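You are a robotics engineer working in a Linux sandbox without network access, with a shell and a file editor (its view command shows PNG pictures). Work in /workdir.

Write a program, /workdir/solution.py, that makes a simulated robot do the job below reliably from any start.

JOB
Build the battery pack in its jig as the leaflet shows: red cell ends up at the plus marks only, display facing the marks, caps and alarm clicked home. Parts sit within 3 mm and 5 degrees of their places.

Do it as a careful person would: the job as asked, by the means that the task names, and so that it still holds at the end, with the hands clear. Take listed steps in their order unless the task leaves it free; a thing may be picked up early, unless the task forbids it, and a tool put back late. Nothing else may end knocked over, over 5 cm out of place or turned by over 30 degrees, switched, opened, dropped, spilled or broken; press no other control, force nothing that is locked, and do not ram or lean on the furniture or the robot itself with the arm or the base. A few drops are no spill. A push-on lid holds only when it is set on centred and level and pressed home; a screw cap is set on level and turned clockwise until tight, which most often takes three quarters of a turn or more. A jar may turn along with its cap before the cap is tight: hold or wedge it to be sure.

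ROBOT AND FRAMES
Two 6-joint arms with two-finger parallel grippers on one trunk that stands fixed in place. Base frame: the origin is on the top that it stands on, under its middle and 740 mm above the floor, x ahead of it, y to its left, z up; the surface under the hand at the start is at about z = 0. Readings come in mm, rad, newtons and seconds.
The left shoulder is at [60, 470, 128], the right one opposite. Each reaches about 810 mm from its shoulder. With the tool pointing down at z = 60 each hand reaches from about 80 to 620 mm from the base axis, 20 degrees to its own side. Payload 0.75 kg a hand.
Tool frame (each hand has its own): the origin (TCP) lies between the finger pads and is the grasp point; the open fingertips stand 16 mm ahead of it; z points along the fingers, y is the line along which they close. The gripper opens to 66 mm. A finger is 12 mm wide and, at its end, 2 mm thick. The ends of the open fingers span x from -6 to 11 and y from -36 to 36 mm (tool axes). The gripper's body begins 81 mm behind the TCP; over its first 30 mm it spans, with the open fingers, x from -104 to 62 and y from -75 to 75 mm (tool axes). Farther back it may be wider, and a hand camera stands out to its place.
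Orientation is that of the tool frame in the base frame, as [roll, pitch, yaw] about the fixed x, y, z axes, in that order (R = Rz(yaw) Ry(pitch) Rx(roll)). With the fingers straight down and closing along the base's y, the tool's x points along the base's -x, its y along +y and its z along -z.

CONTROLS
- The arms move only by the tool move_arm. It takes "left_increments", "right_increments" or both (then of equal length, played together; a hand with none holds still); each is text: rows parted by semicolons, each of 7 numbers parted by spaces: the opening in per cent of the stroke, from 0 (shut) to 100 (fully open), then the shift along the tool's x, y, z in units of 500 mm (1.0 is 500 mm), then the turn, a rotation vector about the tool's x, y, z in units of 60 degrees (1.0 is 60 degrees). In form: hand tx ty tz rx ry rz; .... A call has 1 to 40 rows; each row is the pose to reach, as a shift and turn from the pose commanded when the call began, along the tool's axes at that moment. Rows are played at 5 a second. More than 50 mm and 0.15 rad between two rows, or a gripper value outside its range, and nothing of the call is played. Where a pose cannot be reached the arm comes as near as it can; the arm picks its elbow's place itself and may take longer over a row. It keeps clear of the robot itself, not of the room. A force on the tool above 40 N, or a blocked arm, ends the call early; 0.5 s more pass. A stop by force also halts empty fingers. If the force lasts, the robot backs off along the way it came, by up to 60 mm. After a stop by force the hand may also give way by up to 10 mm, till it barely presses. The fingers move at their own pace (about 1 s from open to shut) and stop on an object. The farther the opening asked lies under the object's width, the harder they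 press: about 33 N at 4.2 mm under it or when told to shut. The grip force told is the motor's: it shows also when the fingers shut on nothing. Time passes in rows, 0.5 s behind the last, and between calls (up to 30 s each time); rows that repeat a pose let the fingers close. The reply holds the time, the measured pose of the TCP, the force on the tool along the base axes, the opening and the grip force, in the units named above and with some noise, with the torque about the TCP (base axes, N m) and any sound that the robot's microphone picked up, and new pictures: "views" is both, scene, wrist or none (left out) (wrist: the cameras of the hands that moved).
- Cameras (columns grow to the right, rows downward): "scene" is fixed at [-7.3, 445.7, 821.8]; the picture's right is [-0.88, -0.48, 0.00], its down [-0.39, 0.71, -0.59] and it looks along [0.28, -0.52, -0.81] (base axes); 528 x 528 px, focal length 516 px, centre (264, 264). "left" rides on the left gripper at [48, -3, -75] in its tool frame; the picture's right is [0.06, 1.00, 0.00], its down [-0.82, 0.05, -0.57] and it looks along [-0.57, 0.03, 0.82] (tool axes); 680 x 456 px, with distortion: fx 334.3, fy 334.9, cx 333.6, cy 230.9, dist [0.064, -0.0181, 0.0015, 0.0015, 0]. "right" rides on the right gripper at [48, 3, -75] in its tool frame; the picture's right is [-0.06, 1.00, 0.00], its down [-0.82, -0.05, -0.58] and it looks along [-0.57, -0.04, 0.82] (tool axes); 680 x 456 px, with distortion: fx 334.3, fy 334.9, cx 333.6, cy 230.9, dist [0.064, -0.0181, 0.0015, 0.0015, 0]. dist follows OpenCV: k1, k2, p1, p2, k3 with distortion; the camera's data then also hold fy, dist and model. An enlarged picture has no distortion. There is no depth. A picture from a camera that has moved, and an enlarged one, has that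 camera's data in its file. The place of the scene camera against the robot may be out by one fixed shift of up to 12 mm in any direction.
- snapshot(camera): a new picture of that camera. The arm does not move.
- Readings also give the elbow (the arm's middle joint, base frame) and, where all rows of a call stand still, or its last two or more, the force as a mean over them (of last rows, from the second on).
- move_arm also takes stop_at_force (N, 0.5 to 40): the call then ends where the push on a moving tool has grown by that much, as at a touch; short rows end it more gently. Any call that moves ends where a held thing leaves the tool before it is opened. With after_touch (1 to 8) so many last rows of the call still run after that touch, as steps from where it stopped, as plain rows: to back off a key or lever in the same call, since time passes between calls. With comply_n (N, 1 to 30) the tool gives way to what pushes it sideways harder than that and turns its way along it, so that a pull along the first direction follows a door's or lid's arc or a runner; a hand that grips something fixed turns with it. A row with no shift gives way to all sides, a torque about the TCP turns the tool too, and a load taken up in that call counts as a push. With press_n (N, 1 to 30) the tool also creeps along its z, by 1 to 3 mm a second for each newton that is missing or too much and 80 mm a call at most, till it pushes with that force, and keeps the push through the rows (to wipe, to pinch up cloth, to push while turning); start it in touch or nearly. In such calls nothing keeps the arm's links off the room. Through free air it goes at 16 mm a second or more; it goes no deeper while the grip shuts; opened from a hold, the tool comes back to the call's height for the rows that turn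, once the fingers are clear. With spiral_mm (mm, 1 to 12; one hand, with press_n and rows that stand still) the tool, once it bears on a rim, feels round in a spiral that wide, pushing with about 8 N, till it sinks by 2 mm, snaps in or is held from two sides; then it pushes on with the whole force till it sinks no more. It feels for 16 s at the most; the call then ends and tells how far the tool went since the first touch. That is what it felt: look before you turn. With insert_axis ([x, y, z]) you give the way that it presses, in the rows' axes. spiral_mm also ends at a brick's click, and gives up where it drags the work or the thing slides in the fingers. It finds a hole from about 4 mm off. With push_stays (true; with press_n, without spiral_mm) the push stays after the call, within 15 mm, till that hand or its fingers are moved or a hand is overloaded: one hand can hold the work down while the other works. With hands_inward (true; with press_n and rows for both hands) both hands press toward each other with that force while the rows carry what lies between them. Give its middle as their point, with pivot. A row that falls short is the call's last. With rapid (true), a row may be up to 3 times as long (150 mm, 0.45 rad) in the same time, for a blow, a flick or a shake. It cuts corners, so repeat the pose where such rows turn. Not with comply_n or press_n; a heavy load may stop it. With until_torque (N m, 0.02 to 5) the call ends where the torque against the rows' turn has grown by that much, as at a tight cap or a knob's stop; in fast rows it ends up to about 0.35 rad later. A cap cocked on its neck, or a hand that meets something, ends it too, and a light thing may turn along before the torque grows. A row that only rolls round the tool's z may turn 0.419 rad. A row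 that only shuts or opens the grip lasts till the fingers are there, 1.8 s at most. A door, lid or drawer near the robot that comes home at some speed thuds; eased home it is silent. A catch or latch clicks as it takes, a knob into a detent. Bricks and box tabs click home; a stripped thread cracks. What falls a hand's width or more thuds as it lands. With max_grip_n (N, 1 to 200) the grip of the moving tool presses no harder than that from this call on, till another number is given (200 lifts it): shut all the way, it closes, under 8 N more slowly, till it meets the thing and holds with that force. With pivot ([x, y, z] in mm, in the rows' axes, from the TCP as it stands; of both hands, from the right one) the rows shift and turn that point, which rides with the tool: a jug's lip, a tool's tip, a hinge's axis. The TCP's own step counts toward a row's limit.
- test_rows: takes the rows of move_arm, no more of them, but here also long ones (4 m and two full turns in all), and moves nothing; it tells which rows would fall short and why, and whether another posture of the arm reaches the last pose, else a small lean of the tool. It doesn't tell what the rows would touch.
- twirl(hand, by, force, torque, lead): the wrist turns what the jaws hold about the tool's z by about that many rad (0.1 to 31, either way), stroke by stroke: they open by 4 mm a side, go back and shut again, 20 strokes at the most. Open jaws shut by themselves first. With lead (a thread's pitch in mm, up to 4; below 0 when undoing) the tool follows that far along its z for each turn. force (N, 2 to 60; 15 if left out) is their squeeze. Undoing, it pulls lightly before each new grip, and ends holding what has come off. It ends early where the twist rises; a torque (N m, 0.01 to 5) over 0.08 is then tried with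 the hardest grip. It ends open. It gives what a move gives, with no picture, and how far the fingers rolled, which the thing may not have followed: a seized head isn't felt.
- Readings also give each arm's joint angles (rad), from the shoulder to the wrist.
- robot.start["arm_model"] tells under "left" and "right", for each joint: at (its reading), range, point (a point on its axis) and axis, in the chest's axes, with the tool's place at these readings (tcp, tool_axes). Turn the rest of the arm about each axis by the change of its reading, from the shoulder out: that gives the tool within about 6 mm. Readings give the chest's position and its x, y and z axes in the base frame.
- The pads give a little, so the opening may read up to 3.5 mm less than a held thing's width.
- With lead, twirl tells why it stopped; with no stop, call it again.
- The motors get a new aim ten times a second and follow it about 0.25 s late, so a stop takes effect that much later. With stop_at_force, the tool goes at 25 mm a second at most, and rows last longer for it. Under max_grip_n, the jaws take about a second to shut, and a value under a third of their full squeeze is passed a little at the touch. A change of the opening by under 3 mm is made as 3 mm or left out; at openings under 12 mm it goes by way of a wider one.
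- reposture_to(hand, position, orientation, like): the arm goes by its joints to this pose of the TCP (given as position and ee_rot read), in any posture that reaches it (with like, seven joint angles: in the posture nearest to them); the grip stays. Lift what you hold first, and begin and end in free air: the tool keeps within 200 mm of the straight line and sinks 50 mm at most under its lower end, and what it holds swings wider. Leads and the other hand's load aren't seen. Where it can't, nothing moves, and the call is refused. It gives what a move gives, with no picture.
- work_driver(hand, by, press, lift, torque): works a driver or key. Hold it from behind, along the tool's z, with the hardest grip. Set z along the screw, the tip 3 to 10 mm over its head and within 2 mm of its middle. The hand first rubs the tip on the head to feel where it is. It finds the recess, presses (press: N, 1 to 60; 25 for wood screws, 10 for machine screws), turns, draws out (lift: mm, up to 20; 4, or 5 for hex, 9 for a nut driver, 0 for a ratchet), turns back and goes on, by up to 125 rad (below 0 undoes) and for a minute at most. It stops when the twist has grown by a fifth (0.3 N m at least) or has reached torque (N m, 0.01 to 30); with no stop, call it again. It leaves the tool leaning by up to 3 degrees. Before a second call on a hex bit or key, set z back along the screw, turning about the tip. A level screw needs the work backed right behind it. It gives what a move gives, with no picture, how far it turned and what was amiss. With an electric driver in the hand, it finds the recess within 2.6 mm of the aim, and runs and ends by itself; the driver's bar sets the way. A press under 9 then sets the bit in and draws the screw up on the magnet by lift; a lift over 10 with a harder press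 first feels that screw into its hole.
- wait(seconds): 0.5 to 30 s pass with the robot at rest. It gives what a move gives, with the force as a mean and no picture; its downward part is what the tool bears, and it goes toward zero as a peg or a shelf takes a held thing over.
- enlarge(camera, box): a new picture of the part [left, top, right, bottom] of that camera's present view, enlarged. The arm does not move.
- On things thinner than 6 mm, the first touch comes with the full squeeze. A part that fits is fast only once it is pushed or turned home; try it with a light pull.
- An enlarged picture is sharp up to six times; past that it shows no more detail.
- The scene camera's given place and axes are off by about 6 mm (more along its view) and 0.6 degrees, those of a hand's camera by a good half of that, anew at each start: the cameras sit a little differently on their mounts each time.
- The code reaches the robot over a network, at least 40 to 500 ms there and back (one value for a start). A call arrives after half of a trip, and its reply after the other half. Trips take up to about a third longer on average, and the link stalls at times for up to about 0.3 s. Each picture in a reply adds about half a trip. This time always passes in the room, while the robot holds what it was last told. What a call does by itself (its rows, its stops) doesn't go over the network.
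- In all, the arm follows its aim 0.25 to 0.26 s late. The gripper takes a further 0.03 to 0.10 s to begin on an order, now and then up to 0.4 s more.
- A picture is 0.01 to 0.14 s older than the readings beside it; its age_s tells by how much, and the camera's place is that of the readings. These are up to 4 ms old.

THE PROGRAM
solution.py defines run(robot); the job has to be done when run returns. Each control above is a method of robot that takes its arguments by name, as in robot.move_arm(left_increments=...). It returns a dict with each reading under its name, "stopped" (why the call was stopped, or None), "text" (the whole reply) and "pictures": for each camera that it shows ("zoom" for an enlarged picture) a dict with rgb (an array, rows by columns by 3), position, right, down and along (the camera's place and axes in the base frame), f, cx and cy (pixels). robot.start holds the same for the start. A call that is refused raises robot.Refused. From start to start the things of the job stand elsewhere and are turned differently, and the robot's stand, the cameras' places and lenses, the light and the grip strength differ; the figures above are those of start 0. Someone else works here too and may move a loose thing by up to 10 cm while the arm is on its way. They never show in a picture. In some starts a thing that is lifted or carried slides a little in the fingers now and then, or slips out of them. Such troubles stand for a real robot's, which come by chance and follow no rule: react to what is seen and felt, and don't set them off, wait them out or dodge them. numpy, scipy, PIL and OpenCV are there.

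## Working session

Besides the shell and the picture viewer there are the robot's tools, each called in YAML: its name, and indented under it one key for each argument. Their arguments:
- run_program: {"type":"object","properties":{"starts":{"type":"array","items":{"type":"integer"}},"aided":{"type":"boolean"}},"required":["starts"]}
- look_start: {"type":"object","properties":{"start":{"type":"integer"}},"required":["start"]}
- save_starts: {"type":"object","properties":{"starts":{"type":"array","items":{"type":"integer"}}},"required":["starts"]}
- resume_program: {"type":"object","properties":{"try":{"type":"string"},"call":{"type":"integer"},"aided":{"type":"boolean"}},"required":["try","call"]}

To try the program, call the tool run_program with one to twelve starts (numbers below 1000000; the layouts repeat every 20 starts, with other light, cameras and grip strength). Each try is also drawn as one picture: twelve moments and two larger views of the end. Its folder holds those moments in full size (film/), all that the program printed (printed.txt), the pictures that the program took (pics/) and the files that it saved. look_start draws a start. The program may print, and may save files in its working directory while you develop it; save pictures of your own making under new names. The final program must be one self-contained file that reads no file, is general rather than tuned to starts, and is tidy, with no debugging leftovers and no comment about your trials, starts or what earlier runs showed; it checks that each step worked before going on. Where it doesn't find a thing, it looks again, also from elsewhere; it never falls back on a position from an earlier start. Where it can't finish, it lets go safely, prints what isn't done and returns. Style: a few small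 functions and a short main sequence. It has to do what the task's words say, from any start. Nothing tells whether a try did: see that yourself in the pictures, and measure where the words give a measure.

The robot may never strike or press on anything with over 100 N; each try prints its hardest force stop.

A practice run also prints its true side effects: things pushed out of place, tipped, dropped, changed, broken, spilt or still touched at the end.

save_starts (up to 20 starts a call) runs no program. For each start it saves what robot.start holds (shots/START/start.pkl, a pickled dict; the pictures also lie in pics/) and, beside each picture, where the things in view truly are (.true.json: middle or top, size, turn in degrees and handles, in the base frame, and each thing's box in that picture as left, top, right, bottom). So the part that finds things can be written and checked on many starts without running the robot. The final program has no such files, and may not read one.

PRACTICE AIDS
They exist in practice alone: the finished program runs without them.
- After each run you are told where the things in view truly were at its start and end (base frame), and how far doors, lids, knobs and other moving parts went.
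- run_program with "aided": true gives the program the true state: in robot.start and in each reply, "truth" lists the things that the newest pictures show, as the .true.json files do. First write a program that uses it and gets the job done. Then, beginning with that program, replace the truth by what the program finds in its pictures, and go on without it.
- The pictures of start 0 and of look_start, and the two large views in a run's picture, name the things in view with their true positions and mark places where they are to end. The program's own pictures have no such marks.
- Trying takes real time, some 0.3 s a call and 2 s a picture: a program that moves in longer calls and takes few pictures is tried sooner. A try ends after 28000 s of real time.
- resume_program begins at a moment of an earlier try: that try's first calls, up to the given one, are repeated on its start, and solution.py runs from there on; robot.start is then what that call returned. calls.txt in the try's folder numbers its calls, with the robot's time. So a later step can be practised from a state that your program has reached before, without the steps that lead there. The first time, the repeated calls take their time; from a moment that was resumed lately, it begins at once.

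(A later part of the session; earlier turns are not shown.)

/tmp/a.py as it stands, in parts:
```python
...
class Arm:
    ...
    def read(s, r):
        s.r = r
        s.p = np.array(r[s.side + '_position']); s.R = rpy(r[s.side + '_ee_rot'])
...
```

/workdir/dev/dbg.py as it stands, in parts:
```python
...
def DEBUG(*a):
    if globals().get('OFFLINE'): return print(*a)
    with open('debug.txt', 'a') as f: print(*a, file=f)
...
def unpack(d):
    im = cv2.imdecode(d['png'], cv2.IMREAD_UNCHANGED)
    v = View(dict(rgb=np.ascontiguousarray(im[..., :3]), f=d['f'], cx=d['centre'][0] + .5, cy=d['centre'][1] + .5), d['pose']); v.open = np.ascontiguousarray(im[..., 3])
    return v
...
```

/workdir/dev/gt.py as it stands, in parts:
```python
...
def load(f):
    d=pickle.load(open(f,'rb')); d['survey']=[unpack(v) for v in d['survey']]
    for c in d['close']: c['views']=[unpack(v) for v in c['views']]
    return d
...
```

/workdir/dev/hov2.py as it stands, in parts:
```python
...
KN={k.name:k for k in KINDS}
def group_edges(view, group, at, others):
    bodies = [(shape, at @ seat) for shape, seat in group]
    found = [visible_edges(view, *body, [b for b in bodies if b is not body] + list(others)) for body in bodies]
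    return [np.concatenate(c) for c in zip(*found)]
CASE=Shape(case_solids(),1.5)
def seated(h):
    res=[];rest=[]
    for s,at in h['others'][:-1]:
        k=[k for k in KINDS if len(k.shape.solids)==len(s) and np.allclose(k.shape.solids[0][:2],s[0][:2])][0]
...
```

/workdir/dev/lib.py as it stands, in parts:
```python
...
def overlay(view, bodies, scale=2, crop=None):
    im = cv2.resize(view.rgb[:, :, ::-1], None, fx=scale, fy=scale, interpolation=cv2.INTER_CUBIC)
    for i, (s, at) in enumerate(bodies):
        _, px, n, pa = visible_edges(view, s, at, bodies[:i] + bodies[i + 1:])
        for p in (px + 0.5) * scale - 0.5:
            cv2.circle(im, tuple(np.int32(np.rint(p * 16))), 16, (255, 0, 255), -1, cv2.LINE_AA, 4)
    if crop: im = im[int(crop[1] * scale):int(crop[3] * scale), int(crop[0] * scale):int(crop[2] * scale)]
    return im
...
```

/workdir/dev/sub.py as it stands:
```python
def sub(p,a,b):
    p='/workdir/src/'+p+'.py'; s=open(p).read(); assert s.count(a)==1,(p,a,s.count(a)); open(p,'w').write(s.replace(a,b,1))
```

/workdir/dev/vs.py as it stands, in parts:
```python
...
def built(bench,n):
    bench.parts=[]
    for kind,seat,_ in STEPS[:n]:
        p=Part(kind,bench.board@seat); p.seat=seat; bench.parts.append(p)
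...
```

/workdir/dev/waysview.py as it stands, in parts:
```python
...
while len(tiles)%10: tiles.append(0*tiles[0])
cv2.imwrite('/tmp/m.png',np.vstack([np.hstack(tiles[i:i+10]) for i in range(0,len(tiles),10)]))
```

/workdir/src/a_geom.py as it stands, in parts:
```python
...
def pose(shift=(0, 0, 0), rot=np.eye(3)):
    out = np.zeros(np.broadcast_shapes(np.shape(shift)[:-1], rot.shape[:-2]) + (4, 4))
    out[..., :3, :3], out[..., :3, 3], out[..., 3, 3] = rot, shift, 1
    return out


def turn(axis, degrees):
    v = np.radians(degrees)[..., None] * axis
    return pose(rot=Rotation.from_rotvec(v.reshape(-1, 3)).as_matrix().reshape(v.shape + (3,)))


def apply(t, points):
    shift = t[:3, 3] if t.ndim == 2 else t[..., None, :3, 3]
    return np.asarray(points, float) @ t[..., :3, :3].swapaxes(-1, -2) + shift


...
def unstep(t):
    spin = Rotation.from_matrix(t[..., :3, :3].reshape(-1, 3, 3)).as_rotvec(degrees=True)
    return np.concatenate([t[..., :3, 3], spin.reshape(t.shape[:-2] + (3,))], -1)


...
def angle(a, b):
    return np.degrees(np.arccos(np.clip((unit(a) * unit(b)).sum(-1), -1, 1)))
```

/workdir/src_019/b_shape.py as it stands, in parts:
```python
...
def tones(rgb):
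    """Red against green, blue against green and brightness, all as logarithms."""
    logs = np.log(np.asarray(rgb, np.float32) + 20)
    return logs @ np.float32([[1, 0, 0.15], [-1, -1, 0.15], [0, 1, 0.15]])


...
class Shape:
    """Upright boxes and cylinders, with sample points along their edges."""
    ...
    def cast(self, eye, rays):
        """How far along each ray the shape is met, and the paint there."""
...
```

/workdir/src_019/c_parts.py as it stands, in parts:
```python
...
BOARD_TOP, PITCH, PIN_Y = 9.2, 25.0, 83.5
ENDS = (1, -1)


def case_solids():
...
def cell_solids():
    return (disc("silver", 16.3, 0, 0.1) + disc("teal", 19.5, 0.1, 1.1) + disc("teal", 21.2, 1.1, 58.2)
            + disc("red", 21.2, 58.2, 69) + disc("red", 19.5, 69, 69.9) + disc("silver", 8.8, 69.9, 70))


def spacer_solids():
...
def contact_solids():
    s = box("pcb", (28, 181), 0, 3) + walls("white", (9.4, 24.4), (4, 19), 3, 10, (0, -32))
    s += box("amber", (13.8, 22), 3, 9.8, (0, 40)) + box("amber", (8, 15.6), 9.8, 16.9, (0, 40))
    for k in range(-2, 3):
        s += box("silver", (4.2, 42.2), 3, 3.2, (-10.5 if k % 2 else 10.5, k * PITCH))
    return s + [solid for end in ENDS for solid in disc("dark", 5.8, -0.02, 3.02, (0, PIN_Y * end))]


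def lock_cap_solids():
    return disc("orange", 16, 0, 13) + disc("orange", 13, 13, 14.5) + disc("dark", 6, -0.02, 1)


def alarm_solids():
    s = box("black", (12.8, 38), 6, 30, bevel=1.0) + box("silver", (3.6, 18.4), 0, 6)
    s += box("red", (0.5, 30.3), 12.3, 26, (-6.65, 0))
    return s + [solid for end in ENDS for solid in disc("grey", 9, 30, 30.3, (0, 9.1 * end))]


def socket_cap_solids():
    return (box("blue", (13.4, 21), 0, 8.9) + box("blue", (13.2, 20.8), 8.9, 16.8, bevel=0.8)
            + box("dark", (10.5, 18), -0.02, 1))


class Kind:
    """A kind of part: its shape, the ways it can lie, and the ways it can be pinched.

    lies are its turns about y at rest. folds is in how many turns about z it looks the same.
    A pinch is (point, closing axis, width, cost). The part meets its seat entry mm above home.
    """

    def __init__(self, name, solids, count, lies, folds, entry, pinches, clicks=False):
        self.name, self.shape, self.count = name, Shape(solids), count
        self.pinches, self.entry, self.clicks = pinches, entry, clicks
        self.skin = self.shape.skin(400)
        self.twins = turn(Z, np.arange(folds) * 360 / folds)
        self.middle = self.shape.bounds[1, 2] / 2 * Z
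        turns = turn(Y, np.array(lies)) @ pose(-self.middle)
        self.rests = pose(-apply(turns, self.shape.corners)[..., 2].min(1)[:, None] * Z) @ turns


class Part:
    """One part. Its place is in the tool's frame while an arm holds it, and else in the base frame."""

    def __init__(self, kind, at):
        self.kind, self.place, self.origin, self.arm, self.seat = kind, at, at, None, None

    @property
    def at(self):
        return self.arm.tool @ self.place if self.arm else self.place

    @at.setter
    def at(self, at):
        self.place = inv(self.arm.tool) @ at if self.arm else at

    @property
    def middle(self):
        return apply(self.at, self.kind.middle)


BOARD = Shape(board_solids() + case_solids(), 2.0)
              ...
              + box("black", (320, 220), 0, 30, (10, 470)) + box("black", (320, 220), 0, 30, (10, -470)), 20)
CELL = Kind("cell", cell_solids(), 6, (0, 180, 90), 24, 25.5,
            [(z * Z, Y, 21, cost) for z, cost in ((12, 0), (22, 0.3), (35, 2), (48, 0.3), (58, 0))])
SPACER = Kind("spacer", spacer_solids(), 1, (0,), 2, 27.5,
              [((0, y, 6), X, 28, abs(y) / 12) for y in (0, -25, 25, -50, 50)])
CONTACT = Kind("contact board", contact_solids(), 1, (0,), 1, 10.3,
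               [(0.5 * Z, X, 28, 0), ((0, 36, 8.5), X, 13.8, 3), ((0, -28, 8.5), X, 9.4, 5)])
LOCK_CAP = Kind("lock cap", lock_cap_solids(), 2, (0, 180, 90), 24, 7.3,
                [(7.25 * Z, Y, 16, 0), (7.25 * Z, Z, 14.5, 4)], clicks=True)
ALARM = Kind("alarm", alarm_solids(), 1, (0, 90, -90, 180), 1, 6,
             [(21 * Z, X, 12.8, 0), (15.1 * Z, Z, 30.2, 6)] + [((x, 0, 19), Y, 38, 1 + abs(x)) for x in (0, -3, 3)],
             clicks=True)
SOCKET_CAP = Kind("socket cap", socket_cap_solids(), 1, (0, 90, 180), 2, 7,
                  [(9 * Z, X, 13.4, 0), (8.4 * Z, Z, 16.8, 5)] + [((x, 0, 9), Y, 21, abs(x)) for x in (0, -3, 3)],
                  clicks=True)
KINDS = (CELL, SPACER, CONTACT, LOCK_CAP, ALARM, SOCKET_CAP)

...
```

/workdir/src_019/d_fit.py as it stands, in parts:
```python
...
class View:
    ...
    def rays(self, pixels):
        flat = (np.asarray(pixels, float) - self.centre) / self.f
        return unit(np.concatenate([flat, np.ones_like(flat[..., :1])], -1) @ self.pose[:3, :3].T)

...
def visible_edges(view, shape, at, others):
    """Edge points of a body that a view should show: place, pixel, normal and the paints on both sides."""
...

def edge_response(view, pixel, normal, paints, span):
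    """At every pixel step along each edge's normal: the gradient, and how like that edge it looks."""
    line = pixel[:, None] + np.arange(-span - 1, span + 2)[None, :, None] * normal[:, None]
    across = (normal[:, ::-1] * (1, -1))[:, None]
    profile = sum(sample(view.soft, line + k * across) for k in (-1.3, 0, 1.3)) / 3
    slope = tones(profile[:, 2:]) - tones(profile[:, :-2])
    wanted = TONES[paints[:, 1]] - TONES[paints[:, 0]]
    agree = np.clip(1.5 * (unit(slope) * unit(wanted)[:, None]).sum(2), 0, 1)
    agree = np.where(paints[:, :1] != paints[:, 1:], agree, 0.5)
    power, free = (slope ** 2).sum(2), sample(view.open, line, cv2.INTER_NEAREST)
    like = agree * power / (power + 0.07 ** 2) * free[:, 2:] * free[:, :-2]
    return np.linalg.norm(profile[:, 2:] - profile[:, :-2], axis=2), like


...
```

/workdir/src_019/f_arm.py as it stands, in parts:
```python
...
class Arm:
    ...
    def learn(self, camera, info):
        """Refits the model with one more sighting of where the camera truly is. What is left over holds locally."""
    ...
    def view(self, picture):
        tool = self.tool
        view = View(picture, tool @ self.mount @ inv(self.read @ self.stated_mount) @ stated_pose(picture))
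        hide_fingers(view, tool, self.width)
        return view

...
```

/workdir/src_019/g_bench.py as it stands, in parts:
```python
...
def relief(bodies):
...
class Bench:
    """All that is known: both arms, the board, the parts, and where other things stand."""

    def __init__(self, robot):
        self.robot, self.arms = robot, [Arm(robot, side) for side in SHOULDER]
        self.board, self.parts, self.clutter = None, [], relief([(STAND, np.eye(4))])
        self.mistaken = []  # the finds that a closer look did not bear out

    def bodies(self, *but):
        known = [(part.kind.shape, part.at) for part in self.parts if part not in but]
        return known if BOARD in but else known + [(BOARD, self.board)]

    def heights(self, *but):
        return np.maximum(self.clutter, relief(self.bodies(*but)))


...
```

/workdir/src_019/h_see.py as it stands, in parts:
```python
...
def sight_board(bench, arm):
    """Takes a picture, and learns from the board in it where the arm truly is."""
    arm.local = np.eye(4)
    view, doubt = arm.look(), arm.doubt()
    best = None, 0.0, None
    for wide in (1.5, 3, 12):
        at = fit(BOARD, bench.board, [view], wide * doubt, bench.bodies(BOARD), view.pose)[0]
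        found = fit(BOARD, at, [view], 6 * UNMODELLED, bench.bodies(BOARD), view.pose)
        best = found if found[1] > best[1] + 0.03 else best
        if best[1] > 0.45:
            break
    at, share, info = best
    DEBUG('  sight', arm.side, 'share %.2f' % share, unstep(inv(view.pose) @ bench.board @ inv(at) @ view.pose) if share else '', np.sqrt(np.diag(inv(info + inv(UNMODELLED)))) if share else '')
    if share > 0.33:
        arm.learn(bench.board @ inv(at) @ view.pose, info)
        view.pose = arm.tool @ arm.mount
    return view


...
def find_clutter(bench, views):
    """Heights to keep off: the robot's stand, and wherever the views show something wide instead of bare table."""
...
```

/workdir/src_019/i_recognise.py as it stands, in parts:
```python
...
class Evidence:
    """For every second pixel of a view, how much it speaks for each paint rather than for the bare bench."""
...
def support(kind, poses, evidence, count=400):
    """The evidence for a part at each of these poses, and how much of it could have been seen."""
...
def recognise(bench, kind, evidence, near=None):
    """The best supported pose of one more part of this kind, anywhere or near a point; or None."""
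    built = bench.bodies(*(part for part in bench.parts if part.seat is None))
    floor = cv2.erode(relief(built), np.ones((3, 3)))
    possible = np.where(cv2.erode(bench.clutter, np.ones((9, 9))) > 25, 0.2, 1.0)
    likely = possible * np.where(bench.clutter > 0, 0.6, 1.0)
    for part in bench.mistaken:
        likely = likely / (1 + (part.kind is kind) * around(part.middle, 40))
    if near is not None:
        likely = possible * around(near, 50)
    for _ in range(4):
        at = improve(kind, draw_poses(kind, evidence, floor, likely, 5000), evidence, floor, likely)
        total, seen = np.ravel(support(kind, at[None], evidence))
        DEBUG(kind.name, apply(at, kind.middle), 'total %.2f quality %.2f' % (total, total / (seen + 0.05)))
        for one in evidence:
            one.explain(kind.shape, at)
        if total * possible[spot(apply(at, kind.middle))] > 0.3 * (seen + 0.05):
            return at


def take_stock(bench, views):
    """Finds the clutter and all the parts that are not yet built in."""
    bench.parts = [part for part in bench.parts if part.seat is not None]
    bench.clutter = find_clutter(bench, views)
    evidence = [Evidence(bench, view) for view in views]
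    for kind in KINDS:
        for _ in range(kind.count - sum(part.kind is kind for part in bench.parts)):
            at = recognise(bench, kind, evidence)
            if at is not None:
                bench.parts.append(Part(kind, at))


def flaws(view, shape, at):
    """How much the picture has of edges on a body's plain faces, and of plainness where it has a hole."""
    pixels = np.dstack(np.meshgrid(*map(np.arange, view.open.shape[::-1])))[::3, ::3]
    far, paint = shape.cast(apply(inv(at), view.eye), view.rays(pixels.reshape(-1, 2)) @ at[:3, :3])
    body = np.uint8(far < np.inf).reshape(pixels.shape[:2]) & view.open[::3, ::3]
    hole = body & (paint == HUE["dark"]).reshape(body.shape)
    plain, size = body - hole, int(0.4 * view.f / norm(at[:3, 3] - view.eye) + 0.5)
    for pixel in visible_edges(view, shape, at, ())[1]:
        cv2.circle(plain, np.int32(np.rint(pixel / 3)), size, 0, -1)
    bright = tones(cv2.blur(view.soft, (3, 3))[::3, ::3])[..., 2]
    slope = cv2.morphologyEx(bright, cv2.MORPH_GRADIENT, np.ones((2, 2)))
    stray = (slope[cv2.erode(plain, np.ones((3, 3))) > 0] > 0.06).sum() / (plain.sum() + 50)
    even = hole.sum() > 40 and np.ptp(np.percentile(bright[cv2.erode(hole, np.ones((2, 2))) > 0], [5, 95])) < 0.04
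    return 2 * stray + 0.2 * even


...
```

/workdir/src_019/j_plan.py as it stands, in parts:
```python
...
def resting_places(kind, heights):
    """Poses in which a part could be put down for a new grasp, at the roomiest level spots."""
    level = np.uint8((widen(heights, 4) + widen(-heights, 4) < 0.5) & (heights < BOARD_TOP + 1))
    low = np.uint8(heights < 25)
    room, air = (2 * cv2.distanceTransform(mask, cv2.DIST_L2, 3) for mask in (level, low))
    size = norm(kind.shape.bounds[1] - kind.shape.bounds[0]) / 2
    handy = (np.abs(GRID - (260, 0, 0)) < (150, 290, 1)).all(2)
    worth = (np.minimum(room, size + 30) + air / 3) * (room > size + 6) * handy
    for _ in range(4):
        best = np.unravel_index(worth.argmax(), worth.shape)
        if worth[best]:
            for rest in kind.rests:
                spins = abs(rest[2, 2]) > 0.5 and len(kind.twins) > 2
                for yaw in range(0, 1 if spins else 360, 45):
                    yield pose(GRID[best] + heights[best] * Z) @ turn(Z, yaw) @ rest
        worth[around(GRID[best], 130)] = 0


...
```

```bash
cd /workdir && cat > /tmp/edit1.py <<'EOF'
exec(open('dev/sub.py').read())
# ---- kinds
sub('c_parts','ENDS = (1, -1)\n','ENDS = (1, -1)\nUPRIGHT, UPSIDE_DOWN, ON_SIDE, ON_END = 0 * Y, 180 * Y, 90 * Y, 90 * X\n')
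sub('c_parts','    lies are its turns about y at rest. folds is in how many turns about z it looks the same.\n    A pinch is (point, closing axis, width, cost). The part meets its seat entry mm above home.\n',
 '    folds is in how many turns about z it looks the same. The part meets its seat entry mm above home.\n    A pinch is (point, closing axis, width, cost).\n')
sub('c_parts','def __init__(self, name, solids, count, lies, folds, entry, pinches, clicks=False):\n        self.name, self.shape, self.count = name, Shape(solids), count\n        self.pinches, self.entry, self.clicks = pinches, entry, clicks\n',
 'def __init__(self, name, solids, lies, folds, entry, pinches, clicks=False):\n        self.name, self.shape, self.pinches, self.entry, self.clicks = name, Shape(solids), pinches, entry, clicks\n')
sub('c_parts','        turns = turn(Y, np.array(lies)) @ pose(-self.middle)\n','        self.flip = pose(self.middle) @ turn(Y, 180) @ pose(-self.middle)\n        turns = turn(np.array(lies), 1.0) @ pose(-self.middle)\n')
sub('c_parts','''    """One part. Its place''','''    """One loose part. Its place''')
sub('c_parts','self.kind, self.place, self.origin, self.arm, self.seat = kind, at, at, None, None','self.kind, self.place, self.origin, self.arm = kind, at, at, None')
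sub('c_parts','cell_solids(), 6, (0, 180, 90), 24','cell_solids(), [UPRIGHT, UPSIDE_DOWN, ON_SIDE], 24')
sub('c_parts','spacer_solids(), 1, (0,), 2','spacer_solids(), [UPRIGHT], 2')
sub('c_parts','contact_solids(), 1, (0,), 1','contact_solids(), [UPRIGHT], 1')
sub('c_parts','lock_cap_solids(), 2, (0, 180, 90), 24','lock_cap_solids(), [UPRIGHT, UPSIDE_DOWN, ON_SIDE], 24')
sub('c_parts','alarm_solids(), 1, (0, 90, -90, 180), 1','alarm_solids(), [UPRIGHT, UPSIDE_DOWN, ON_SIDE, -ON_SIDE, ON_END, -ON_END], 1')
sub('c_parts','socket_cap_solids(), 1, (0, 90, 180), 2','socket_cap_solids(), [UPRIGHT, UPSIDE_DOWN, ON_SIDE, ON_END], 2')
s=open('src/c_parts.py').read(); s=s[:s.index('KINDS = (CELL')]+'''
# The leaflet's steps: the kind of part, and its seat on the board.
STEPS = [(CELL, pose((0, (k - 2.5) * PITCH, 13.2 if k % 2 else 83.2)) @ turn(Y, 180 * (k + 1))) for k in range(6)]
STEPS += [(SPACER, pose(66.5 * Z)), (CONTACT, pose(83.7 * Z))]
STEPS += [(LOCK_CAP, pose((0, PIN_Y * end, 86.7))) for end in ENDS]
STEPS += [(ALARM, pose((0, -32, 87.7))), (SOCKET_CAP, pose((0, 40, 93.5)))]
'''
open('src/c_parts.py','w').write(s)
# ---- fit
sub('d_fit','def edge_response(','''def group_edges(view, group, at, others):
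    """The visible edges of several bodies that move as one."""
    bodies = [(shape, at @ place) for shape, place in group]
    found = [visible_edges(view, *body, [b for b in bodies if b is not body] + others) for body in bodies]
    return [np.concatenate(column) for column in zip(*found)]


def edge_response(''')
# ---- bench
sub('g_bench','''both arms, the board, the parts, and where other things stand."""''','''both arms, the board, the loose parts, and where other things stand."""''')
sub('g_bench','''        self.mistaken = []  # the finds that a closer look did not bear out

    def bodies(self, *but):
        known = [(part.kind.shape, part.at) for part in self.parts if part not in but]
        return known if BOARD in but else known + [(BOARD, self.board)]
''','''        self.built = [(BOARD, np.eye(4))]  # the board and all that is built in, with their places on the board
        self.todo, self.mistaken = list(STEPS), []  # the steps left; the finds that a closer look did not bear out

    def tick_off(self, part):
        self.built.append((part.kind.shape, self.todo.pop(0)[1]))
        self.parts.remove(part)

    def fixed(self):
        return [(shape, self.board @ seat) for shape, seat in self.built]

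    def loose(self, *but):
        return [(part.kind.shape, part.at) for part in self.parts if part not in but]

    def bodies(self, *but):
        return self.loose(*but) + self.fixed()
''')
# ---- see
sub('h_see','learns from the board in it where','learns from the board and the pack in it where')
sub('h_see','''        at = fit(BOARD, bench.board, [view], wide * doubt, bench.bodies(BOARD), view.pose)[0]
        found = fit(BOARD, at, [view], 6 * UNMODELLED, bench.bodies(BOARD), view.pose)
''','''        at = fit(bench.built, bench.board, [view], wide * doubt, bench.loose(), view.pose, edges=group_edges)[0]
        found = fit(bench.built, at, [view], 6 * UNMODELLED, bench.loose(), view.pose, edges=group_edges)
''')
sub('h_see','''        arm.learn(bench.board @ inv(at) @ view.pose, info)
''','''        direct = bench.board @ inv(at) @ view.pose  # DEBUG
        arm.learn(bench.board @ inv(at) @ view.pose, info)
        DEBUG('  kept off', apply(direct @ inv(arm.mount) - arm.tool, 40 * Z))
''')
# ---- recognise
sub('i_recognise','''    built = bench.bodies(*(part for part in bench.parts if part.seat is None))
    floor = cv2.erode(relief(built), np.ones((3, 3)))
''','''    floor = cv2.erode(relief(bench.fixed()), np.ones((3, 3)))
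''')
sub('i_recognise','''    bench.parts = [part for part in bench.parts if part.seat is not None]
    bench.clutter = find_clutter(bench, views)
    evidence = [Evidence(bench, view) for view in views]
    for kind in KINDS:
        for _ in range(kind.count - sum(part.kind is kind for part in bench.parts)):
            at = recognise(bench, kind, evidence)
            if at is not None:
                bench.parts.append(Part(kind, at))
''','''    bench.parts, bench.clutter = [], find_clutter(bench, views)
    evidence = [Evidence(bench, view) for view in views]
    for kind, _ in bench.todo:
        at = recognise(bench, kind, evidence)
        if at is not None:
            bench.parts.append(Part(kind, at))
''')
# ---- plan
sub('j_plan','            for rest in kind.rests:\n','            for rest in kind.rests[np.abs(kind.rests[:, 2, 1]) < 0.5]:\n')
EOF
python /tmp/edit1.py && sed -i 's/^exec(open(.\/workdir\/dev\/dbg.py.).read())$/&\nKINDS = (CELL, SPACER, CONTACT, LOCK_CAP, ALARM, SOCKET_CAP)/' dev/lib.py && grep -n KINDS dev/lib.py
```

```text
8:KINDS = (CELL, SPACER, CONTACT, LOCK_CAP, ALARM, SOCKET_CAP)
```

```bash
cd /workdir && cat > /tmp/edit2.py <<'EOF'
exec(open('dev/sub.py').read())
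sub('c_parts','self.flip = pose(self.middle) @ turn(Y, 180) @ pose(-self.middle)','self.flips = pose(self.middle) @ turn(np.eye(3), 180) @ pose(-self.middle)')
s=open('src/i_recognise.py').read()
s=s[:s.index('def flaws(')]+'''def faces(view, shape, at):
    """For every third pixel of a view: its brightness, and whether it shows this body's outside or its hole."""
    pixels = np.dstack(np.meshgrid(*map(np.arange, view.open.shape[::-1])))[::3, ::3]
    far, paint = shape.cast(apply(inv(at), view.eye), view.rays(pixels.reshape(-1, 2)) @ at[:3, :3])
    body = (far < np.inf).reshape(pixels.shape[:2]) & (view.open[::3, ::3] > 0)
    hole = body & (paint == HUE["dark"]).reshape(body.shape)
    return tones(cv2.blur(view.soft, (4, 4))[::3, ::3])[..., 2], body & ~hole, hole


def stray_edges(view, shape, at):
    """The share of a body's plain faces on which the picture has edges."""
    bright, plain, _ = faces(view, shape, at)
    plain, size = np.uint8(plain), int(0.4 * view.f / norm(at[:3, 3] - view.eye) + 0.5)
    for pixel in visible_edges(view, shape, at, ())[1]:
        cv2.circle(plain, np.int32(np.rint(pixel / 3)), size, 0, -1)
    slope = cv2.morphologyEx(bright, cv2.MORPH_GRADIENT, np.ones((2, 2)))
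    return (slope[cv2.erode(plain, np.ones((3, 3))) > 0] > 0.06).sum() / (plain.sum() + 50)


def hollowness(view, shape, at):
    """From -1 to 1, how uneven the picture is where a body has its hole; 0 where that is out of sight."""
    bright, _, hole = faces(view, shape, at)
    if hole.sum() < 40:
        return 0.0
    plane = np.c_[np.argwhere(hole), np.ones(hole.sum())]
    rest = bright[hole] - plane @ np.linalg.lstsq(plane, bright[hole], rcond=None)[0]
    return np.clip(np.log2(rest.std() / 0.04 + 0.01), -1, 1)


def best_way_up(bench, part, views):
    """Tries all the ways a part could lie near its pose on close views. Gives the best, and its merit."""
    kind, others, evidence = part.kind, bench.bodies(part), [Evidence(bench, view, part) for view in views]

    def tried(way, count, strict):
        merit = 0
        for view, colours in zip(views[-count:], evidence[-count:]):
            way, share, _ = fit(kind.shape, way, [view], [3, 3, 3, 5, 5, 8], others, pose(apply(way, kind.middle)))
            merit += share + W_COLOUR * support(kind, way[None], [colours])[0][0]
            if strict:
                merit += W_HOLE * hollowness(view, kind.shape, way) - 2 * stray_edges(view, kind.shape, way)
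        return way, merit / count

    flat, ways = part.at[:3, np.abs(part.at[2, :3]).argmin()], [part.at]
    yaws = turn(Z, np.degrees(np.arctan2(flat[1], flat[0])) + np.arange(0, 360, 30))
    for way in (yaws[:, None] @ pose(rot=kind.rests[:, :3, :3])).reshape(-1, 4, 4):
        if all(norm(unstep(inv(way) @ old @ kind.twins)[:, 3:], axis=1).min() > 14 for old in ways):
            ways.append(pose(part.middle) @ way @ pose(-kind.middle))
    ways = [way for way, _ in sorted((tried(way, 1, False) for way in ways), key=lambda t: -t[1])]
    ranked = sorted((tried(way, len(views), True) for way in [*ways[:5], *ways[0] @ kind.flips]), key=lambda t: -t[1])  # DEBUG
    globals()['RANKED'] = ranked  # DEBUG
    return ranked[0]  # DEBUG
    return max((tried(way, len(views), True) for way in [*ways[:5], *ways[0] @ kind.flips]), key=lambda t: t[1])
W_COLOUR, W_HOLE = 1.0, 0.2
'''
open('src/i_recognise.py','w').write(s)
EOF
python /tmp/edit2.py && cat > dev/waytest.py <<'EOF'
exec(open('/workdir/dev/lib.py').read())
cv2.setNumThreads(1)
KN={k.name:k for k in KINDS}
def kind_of(solids):
    for k in KINDS:
        if len(k.shape.solids)==len(solids) and np.allclose(k.shape.solids[0][:2],solids[0][:2]): return k
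class Fake:
    def __init__(s,w):
        s.board=w['others'][-1][1]; s.clutter=np.zeros(GRID.shape[:2],np.float32)
        s.b=[((kind_of(so).shape if kind_of(so) else BOARD),at) for so,at in w['others']]
    def bodies(s,*but): return s.b
W=[w for w in pickle.load(open('/workdir/dev/ways.pkl','rb')) if w['kind']==sys.argv[1] and len(w['views'])==2]
W=W[int(sys.argv[2])::int(sys.argv[3])]
if len(sys.argv)>4: exec(sys.argv[4])
rng=np.random.default_rng(1)
def off(k,a,b): return norm(unstep(inv(a)@b@k.twins)[:,3:],axis=1).min() if len(k.twins)<3 else angle(a[:3,2],b[:3,2])
for w in W:
    k=KN[w['kind']]; true=w['at']; tag=w['run'][-3:]+'/'+w['n']; t=w['truth']
    if tag=='238/045': true=true@k.flips[0]
    if tag=='226/056': true=pose((92,-270.3,6.7))@turn(Z,-92+90+180)@turn(Y,90)@pose(-k.middle)
    views=[unpack(d) for d in w['views']]; bench=Fake(w); t0=time.time()
    mid=apply(true,k.middle)+rng.normal(size=3)*1.5
    part=Part(k,pose(mid)@turn(Z,rng.uniform(0,360))@pose(rot=k.rests[rng.integers(len(k.rests))][:3,:3])@pose(-k.middle))
    res=[]
    for n in (1,2):
        part.at,merit=best_way_up(bench,part,views[:n])
        wrong=[m for a,m in RANKED if off(k,a,true)>20]; right=[m for a,m in RANKED if off(k,a,true)<=20]
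        res.append('%3.0f deg right %.2f wrong %.2f'%(off(k,part.at,true),max(right,default=-9),max(wrong,default=-9)))
    print(tag,' | '.join(res),'BAD'*int(off(k,part.at,true)>20),'%.0fs'%(time.time()-t0),flush=True)
EOF
export OMP_NUM_THREADS=1 OPENBLAS_NUM_THREADS=1; (python dev/waytest.py "socket cap" 0 2 > /tmp/a.txt 2>&1 & python dev/waytest.py "socket cap" 1 2 > /tmp/b.txt 2>&1; wait); cat /tmp/a.txt /tmp/b.txt
```

```text
101/056   3 deg right 1.17 wrong 0.98 |   0 deg right 1.16 wrong 0.78  5s
107/055   2 deg right 1.13 wrong 0.68 |   0 deg right 1.15 wrong 0.54  6s
110/060   1 deg right 1.17 wrong 0.69 |   0 deg right 1.17 wrong 0.97  6s
112/055   1 deg right 1.19 wrong 0.98 |   0 deg right 1.13 wrong 0.98  6s
122/043   1 deg right 1.17 wrong 0.78 |   0 deg right 1.20 wrong 0.68  5s
124/044   1 deg right 1.11 wrong 1.02 |   0 deg right 1.11 wrong 1.03  5s
129/055   1 deg right 1.14 wrong 1.03 |   0 deg right 1.17 wrong 0.84  5s
134/040   1 deg right 1.14 wrong 0.99 |   0 deg right 1.17 wrong 0.71  6s
136/047   1 deg right 1.17 wrong 0.90 |   0 deg right 1.20 wrong 0.93  5s
138/049   1 deg right 1.12 wrong 0.90 |   0 deg right 1.11 wrong 0.96  5s
140/045   0 deg right 1.19 wrong 0.91 |   0 deg right 1.18 wrong 0.98  5s
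145/051   1 deg right 1.21 wrong 0.88 |   0 deg right 1.23 wrong 1.01  5s
151/044   2 deg right 1.18 wrong 0.83 |   0 deg right 1.17 wrong 0.88  5s
155/049   2 deg right 1.22 wrong 0.95 |   1 deg right 1.18 wrong 0.93  5s
158/041   1 deg right 1.13 wrong 0.91 |   0 deg right 1.12 wrong 0.96  5s
159/049   1 deg right 1.16 wrong 0.90 |   0 deg right 1.18 wrong 0.97  5s
226/061   1 deg right 1.11 wrong 0.57 |   0 deg right 1.11 wrong 0.64  5s
234/040  91 deg right -9.00 wrong 0.96 |   0 deg right 1.02 wrong 0.68  5s
238/045   1 deg right 1.14 wrong 0.92 |   3 deg right 1.12 wrong 0.96  5s
101/060   3 deg right 1.23 wrong 1.15 |   0 deg right 1.20 wrong 0.87  5s
108/059   1 deg right 1.19 wrong 0.95 |   0 deg right 1.21 wrong 1.03  5s
112/052   1 deg right 1.24 wrong 0.95 |   1 deg right 1.27 wrong 1.07  5s
112/059   1 deg right 1.15 wrong 0.94 |   0 deg right 1.18 wrong 0.82  5s
122/047   3 deg right 1.21 wrong 1.00 |   0 deg right 1.24 wrong 0.81  5s
124/048   3 deg right 1.16 wrong 0.90 |   0 deg right 1.18 wrong 0.80  5s
129/059   1 deg right 1.19 wrong 1.03 |   0 deg right 1.22 wrong 1.09  5s
134/044   1 deg right 1.20 wrong 0.76 |   0 deg right 1.19 wrong 0.95  5s
136/051   3 deg right 1.16 wrong 0.88 |   1 deg right 1.15 wrong 0.91  5s
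140/041   3 deg right 1.20 wrong 0.71 |   0 deg right 1.20 wrong 0.80  5s
143/044   0 deg right 1.22 wrong 1.19 |   0 deg right 1.22 wrong 1.18  5s
146/053   2 deg right 1.25 wrong 1.17 |   0 deg right 1.20 wrong 0.90  5s
153/074   2 deg right 1.10 wrong 0.92 |   0 deg right 1.18 wrong 0.88  5s
157/045   1 deg right 1.29 wrong 1.09 |   0 deg right 1.29 wrong 1.18  5s
159/045   2 deg right 1.19 wrong 0.71 |   0 deg right 1.11 wrong 0.81  5s
226/056   2 deg right 1.26 wrong 1.22 |   2 deg right 1.26 wrong 0.86  5s
226/065   1 deg right 1.25 wrong 1.01 |   0 deg right 1.25 wrong 1.12  5s
234/044   1 deg right 1.22 wrong 1.09 |   0 deg right 1.16 wrong 0.82  5s
238/048   3 deg right 1.22 wrong 0.99 |   5 deg right 1.18 wrong 0.99  5s
```

```bash
cd /workdir && python - <<'EOF'
s=open('dev/waytest.py').read()
s=s.replace("    print(tag,' | '.join(res)","""        wr=[(m,a) for a,m in RANKED if off(k,a,true)>20]
        if wr and max(right,default=-9)-wr[0][0]<0.15:
            a=wr[0][1]; res.append('[rest tilt %.0f dz %.1f z %s]'%(angle(a[2,:3],k.rests[:,2,:3]).min(),apply(a,k.shape.corners)[:,2].min()-apply(true,k.shape.corners)[:,2].min(),np.round(inv(true)[:3,:3]@a[:3,2],1)))
    print(tag,' | '.join(res)""")
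open('dev/waytest.py','w').write(s)
EOF
export OMP_NUM_THREADS=1 OPENBLAS_NUM_THREADS=1; (python dev/waytest.py "socket cap" 0 2 > /tmp/a.txt 2>&1 & python dev/waytest.py "socket cap" 1 2 > /tmp/b.txt 2>&1; wait); cat /tmp/a.txt /tmp/b.txt | grep rest
```

```text
112/055   1 deg right 1.19 wrong 0.98 |   0 deg right 1.13 wrong 0.98 | [rest tilt 3 dz 0.8 z [ 0.  0. -1.]]  5s
124/044   1 deg right 1.11 wrong 1.02 | [rest tilt 17 dz -1.5 z [-0.9 -0.  -0.3]] |   0 deg right 1.11 wrong 1.03 | [rest tilt 17 dz -1.7 z [-0.9  0.  -0.3]]  5s
129/055   1 deg right 1.14 wrong 1.03 | [rest tilt 5 dz -6.6 z [-0. -0.  1.]] |   0 deg right 1.17 wrong 0.84  5s
134/040   1 deg right 1.14 wrong 0.99 | [rest tilt 73 dz -3.9 z [0.4 0.  0.9]] |   0 deg right 1.17 wrong 0.71  5s
138/049   1 deg right 1.12 wrong 0.90 |   0 deg right 1.11 wrong 0.96 | [rest tilt 1 dz 0.8 z [ 0.  0. -1.]]  5s
234/040  91 deg right -9.00 wrong 0.96 | [rest tilt 23 dz -8.6 z [-0.4  0.9  0.1]] |   0 deg right 1.02 wrong 0.68  5s
101/060   3 deg right 1.23 wrong 1.15 | [rest tilt 19 dz -1.3 z [-1.  -0.1 -0.3]] |   0 deg right 1.20 wrong 0.87  5s
129/059   1 deg right 1.19 wrong 1.03 |   0 deg right 1.22 wrong 1.09 | [rest tilt 17 dz -2.1 z [-0.9 -0.  -0.3]]  5s
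143/044   0 deg right 1.22 wrong 1.19 | [rest tilt 16 dz -2.9 z [-1.   0.  -0.3]] |   0 deg right 1.22 wrong 1.18 | [rest tilt 16 dz -2.8 z [-1.  -0.  -0.3]]  5s
146/053   2 deg right 1.25 wrong 1.17 | [rest tilt 17 dz -2.2 z [-1.  -0.  -0.3]] |   0 deg right 1.20 wrong 0.90  5s
157/045   1 deg right 1.29 wrong 1.09 |   0 deg right 1.29 wrong 1.18 | [rest tilt 16 dz -2.8 z [-1.  -0.  -0.3]]  5s
226/056   2 deg right 1.26 wrong 1.22 | [rest tilt 17 dz -3.1 z [-1.  -0.  -0.3]] |   2 deg right 1.26 wrong 0.86  5s
226/065   1 deg right 1.25 wrong 1.01 |   0 deg right 1.25 wrong 1.12 | [rest tilt 17 dz -3.0 z [-1.   0.  -0.3]]  5s
234/044   1 deg right 1.22 wrong 1.09 | [rest tilt 18 dz -3.0 z [-1.  -0.  -0.3]] |   0 deg right 1.16 wrong 0.82  5s
```

```bash
cd /workdir && python - <<'EOF'
exec(open('dev/sub.py').read())
sub('i_recognise','        return way, merit / count\n','        return way, merit / count - min(angle(way[2, :3], kind.rests[:, 2, :3]).min() / 200, 0.1)\n')
EOF
export OMP_NUM_THREADS=1 OPENBLAS_NUM_THREADS=1; (python dev/waytest.py "alarm" 0 1 > /tmp/a.txt 2>&1 & python dev/waytest.py "lock cap" 0 1 > /tmp/b.txt 2>&1; wait); cat /tmp/a.txt | cut -c1-170; cat /tmp/b.txt | grep -E "rest|BAD"; awk '{print $(NF-3)}' /tmp/b.txt | sort -n | head -8 | tr '\n' ' '
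```

```text
101/046   1 deg right 1.15 wrong 0.89 |   0 deg right 1.05 wrong 0.86  10s
101/050   1 deg right 0.88 wrong 0.59 |   0 deg right 0.90 wrong 0.69  9s
107/049   0 deg right 1.05 wrong 0.80 |   0 deg right 1.10 wrong 0.85  10s
108/049   0 deg right 0.89 wrong 0.80 | [rest tilt 0 dz 0.1 z [ 0.  0. -1.]] |   0 deg right 0.92 wrong 0.82 | [rest tilt 0 dz 0.2 z [ 0. -0. -1.]]  10s
108/053   1 deg right 0.88 wrong 0.58 |   0 deg right 0.88 wrong 0.67  9s
109/046   1 deg right 1.11 wrong 0.77 |   0 deg right 1.11 wrong 0.80  10s
109/050   1 deg right 0.92 wrong 0.72 |   0 deg right 0.96 wrong 0.77  9s
109/055  85 deg right -0.07 wrong 0.05 | [rest tilt 15 dz 0.4 z [0.2 1.  0.1]] | 113 deg right -9.00 wrong -0.27 | [rest tilt 16 dz -0.9 z [-1.   0.1  0. ]] BAD 9s
110/050   0 deg right 0.21 wrong -0.04 |   0 deg right 0.62 wrong 0.39  10s
110/054   1 deg right 0.89 wrong 0.65 |   0 deg right 0.90 wrong 0.63  9s
112/046   1 deg right 1.00 wrong 0.75 |   1 deg right 1.06 wrong 0.81  9s
122/038   1 deg right 0.96 wrong 0.77 |   0 deg right 1.01 wrong 0.77  10s
124/039   1 deg right 1.00 wrong 0.77 |   0 deg right 0.87 wrong 0.68  10s
126/040   1 deg right 0.19 wrong -0.04 |   0 deg right 0.57 wrong 0.33  10s
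126/043   1 deg right 1.04 wrong 0.69 |   0 deg right 1.07 wrong 0.76  9s
126/046   1 deg right 0.94 wrong 0.63 |   0 deg right 0.96 wrong 0.69  10s
126/049   0 deg right 1.05 wrong 0.70 |   0 deg right 1.07 wrong 0.75  10s
126/052   2 deg right 0.15 wrong -0.09 |   0 deg right 0.62 wrong 0.36  9s
126/055   1 deg right 1.02 wrong 0.68 |   3 deg right 0.97 wrong 0.70  9s
129/034   3 deg right 0.86 wrong 0.74 | [rest tilt 2 dz -2.5 z [ 0. -0. -1.]] |   0 deg right 0.94 wrong 0.74  9s
129/038   1 deg right 0.97 wrong 0.75 |   0 deg right 0.95 wrong 0.71  9s
129/042   0 deg right 0.96 wrong 0.78 |   0 deg right 0.96 wrong 0.78  8s
129/046   1 deg right 0.82 wrong 0.69 | [rest tilt 1 dz 0.5 z [ 0. -0. -1.]] |   0 deg right 0.91 wrong 0.75  9s
129/050   1 deg right 0.95 wrong 0.69 |   0 deg right 0.89 wrong 0.65  9s
134/035   2 deg right 0.84 wrong 0.59 |   0 deg right 0.81 wrong 0.60  9s
136/038   2 deg right 0.88 wrong 0.79 | [rest tilt 1 dz 0.5 z [-0.  0. -1.]] |   0 deg right 1.01 wrong 0.85  9s
136/042   1 deg right 1.03 wrong 0.75 |   0 deg right 1.04 wrong 0.85  10s
138/044   2 deg right 0.87 wrong 0.80 | [rest tilt 1 dz -1.3 z [ 0. -0. -1.]] |   0 deg right 0.99 wrong 0.81  9s
140/036   2 deg right 0.84 wrong 0.59 |   0 deg right 0.86 wrong 0.67  10s
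143/039   1 deg right 0.61 wrong 0.43 |   0 deg right 0.78 wrong 0.51  10s
145/038   1 deg right 1.01 wrong 0.74 |   0 deg right 1.07 wrong 0.79  9s
145/042   0 deg right 1.16 wrong 0.87 |   0 deg right 1.09 wrong 0.88  9s
145/046   1 deg right 0.91 wrong 0.70 |   0 deg right 0.94 wrong 0.67  9s
146/040   1 deg right 1.00 wrong 0.64 |   0 deg right 1.02 wrong 0.75  9s
146/044   2 deg right 0.93 wrong 0.79 | [rest tilt 2 dz -1.8 z [ 0.  0. -1.]] |   0 deg right 0.91 wrong 0.72  8s
146/048   1 deg right 1.00 wrong 0.69 |   0 deg right 0.93 wrong 0.71  9s
151/039   1 deg right 0.92 wrong 0.76 |   0 deg right 0.93 wrong 0.75  10s
153/061   8 deg right 0.77 wrong 0.66 | [rest tilt 2 dz 1.6 z [-0.  0. -1.]] |   7 deg right 0.75 wrong 0.61 | [rest tilt 5 dz 1.8 z [-0.1 -0.  -1. ]]  9s
153/065   1 deg right 1.03 wrong 0.79 |   0 deg right 1.00 wrong 0.79  8s
153/069   0 deg right 0.88 wrong 0.56 |   0 deg right 0.90 wrong 0.68  8s
155/040   0 deg right 0.89 wrong 0.76 | [rest tilt 5 dz -0.3 z [ 0. -0. -1.]] |   0 deg right 0.92 wrong 0.69  9s
155/044   1 deg right 1.11 wrong 0.77 |   0 deg right 1.07 wrong 0.90  9s
157/036   1 deg right 1.13 wrong 0.77 |   0 deg right 1.11 wrong 0.80  9s
157/040   2 deg right 0.90 wrong 0.71 |   0 deg right 0.91 wrong 0.76  9s
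158/036   2 deg right 0.91 wrong 0.77 | [rest tilt 2 dz 0.5 z [-0.  0. -1.]] |   0 deg right 1.01 wrong 0.81  10s
159/036   1 deg right 0.75 wrong 0.73 | [rest tilt 1 dz -0.5 z [ 0. -0. -1.]] |   0 deg right 0.82 wrong 0.73 | [rest tilt 1 dz 0.1 z [ 0.  0. -1.]]  10s
159/040   1 deg right 0.96 wrong 0.70 |   0 deg right 0.89 wrong 0.66  9s
226/043   2 deg right 0.12 wrong -0.11 |   0 deg right 0.62 wrong 0.36  9s
226/047   3 deg right 0.93 wrong 0.76 |   0 deg right 0.87 wrong 0.74 | [rest tilt 3 dz -0.1 z [-0. -0. -1.]]  8s
226/051   1 deg right 0.90 wrong 0.60 |   0 deg right 0.90 wrong 0.68  9s
234/035   1 deg right 0.94 wrong 0.75 |   0 deg right 0.87 wrong 0.69  10s
238/040   2 deg right 0.91 wrong 0.80 | [rest tilt 1 dz -1.2 z [ 0.  0. -1.]] |   0 deg right 1.03 wrong 0.83  9s
113/035   0 deg right 0.60 wrong 0.56 | [rest tilt 4 dz -2.1 z [ 0. -0. -1.]] |   0 deg right 0.70 wrong 0.46  4s
113/058  91 deg right -9.00 wrong 0.16 | [rest tilt 83 dz -0.7 z [-0.  1. -0.]] |  95 deg right -9.00 wrong 0.27 | [rest tilt 12 dz -0.3 z [ 0.1 -1.  -0.1]] BAD 4s
113/060   9 deg right 0.51 wrong 0.41 | [rest tilt 6 dz 2.3 z [-0.1  1.   0.2]] |  95 deg right -0.04 wrong 0.10 | [rest tilt 3 dz 5.0 z [-1.  -0.  -0.1]] BAD 4s
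113/062  58 deg right 0.49 wrong 0.56 | [rest tilt 4 dz 3.8 z [-0.1  0.8  0.5]] | 101 deg right -9.00 wrong 0.17 | [rest tilt 1 dz 7.3 z [ 0.   1.  -0.2]] BAD 4s
113/064 180 deg right 0.01 wrong 0.15 | [rest tilt 9 dz 5.0 z [ 0. -0. -1.]] |   4 deg right 0.24 wrong 0.21 | [rest tilt 10 dz 9.0 z [-1.   0.1  0. ]]  4s
-1. -0. 0.1 0.70 0.70 0.92 1. 1.01 
```

```bash
cd /workdir && cat > /tmp/v.py <<'EOF'
import sys; sys.argv=['x','alarm','0','1000']
exec(open('/workdir/dev/waytest.py').read().split('W=W[')[0])
ims=[]
for w in W:
    tag=w['run'][-3:]+'/'+w['n']
    if tag in('110/050','126/040','226/043','143/039'):
        k=ALARM; bench=Fake(w); v=unpack(w['views'][0]); at,share,_=fit(k.shape,w['at'],[v],[3,3,3,5,5,8],bench.b,pose(apply(w['at'],k.middle)))
        ev=Evidence(bench,v); print(tag,share,support(k,at[None],[ev]),stray_edges(v,k.shape,at))
        ims.append(np.hstack([overlay(v,[(k.shape,at)],1),cv2.resize(np.uint8(np.repeat(127+127*ev.votes[...,HUE['black'],None],3,2)),v.rgb.shape[1::-1])]))
cv2.imwrite('/tmp/m.png',cv2.resize(np.vstack(ims),None,fx=.7,fy=.7))
EOF
python /tmp/v.py
```

```text
110/050 0.5973982934801408 (array([-0.37]), array([0.38])) 0.0029717682020802376
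126/040 0.5025411511613148 (array([-0.3]), array([0.31])) 0.0024132730015082957
143/039 0.469143603645408 (array([0.3]), array([0.38])) 0.07414412710421789
226/043 0.47781053928920364 (array([-0.34]), array([0.35])) 0.0036391205458680817
```

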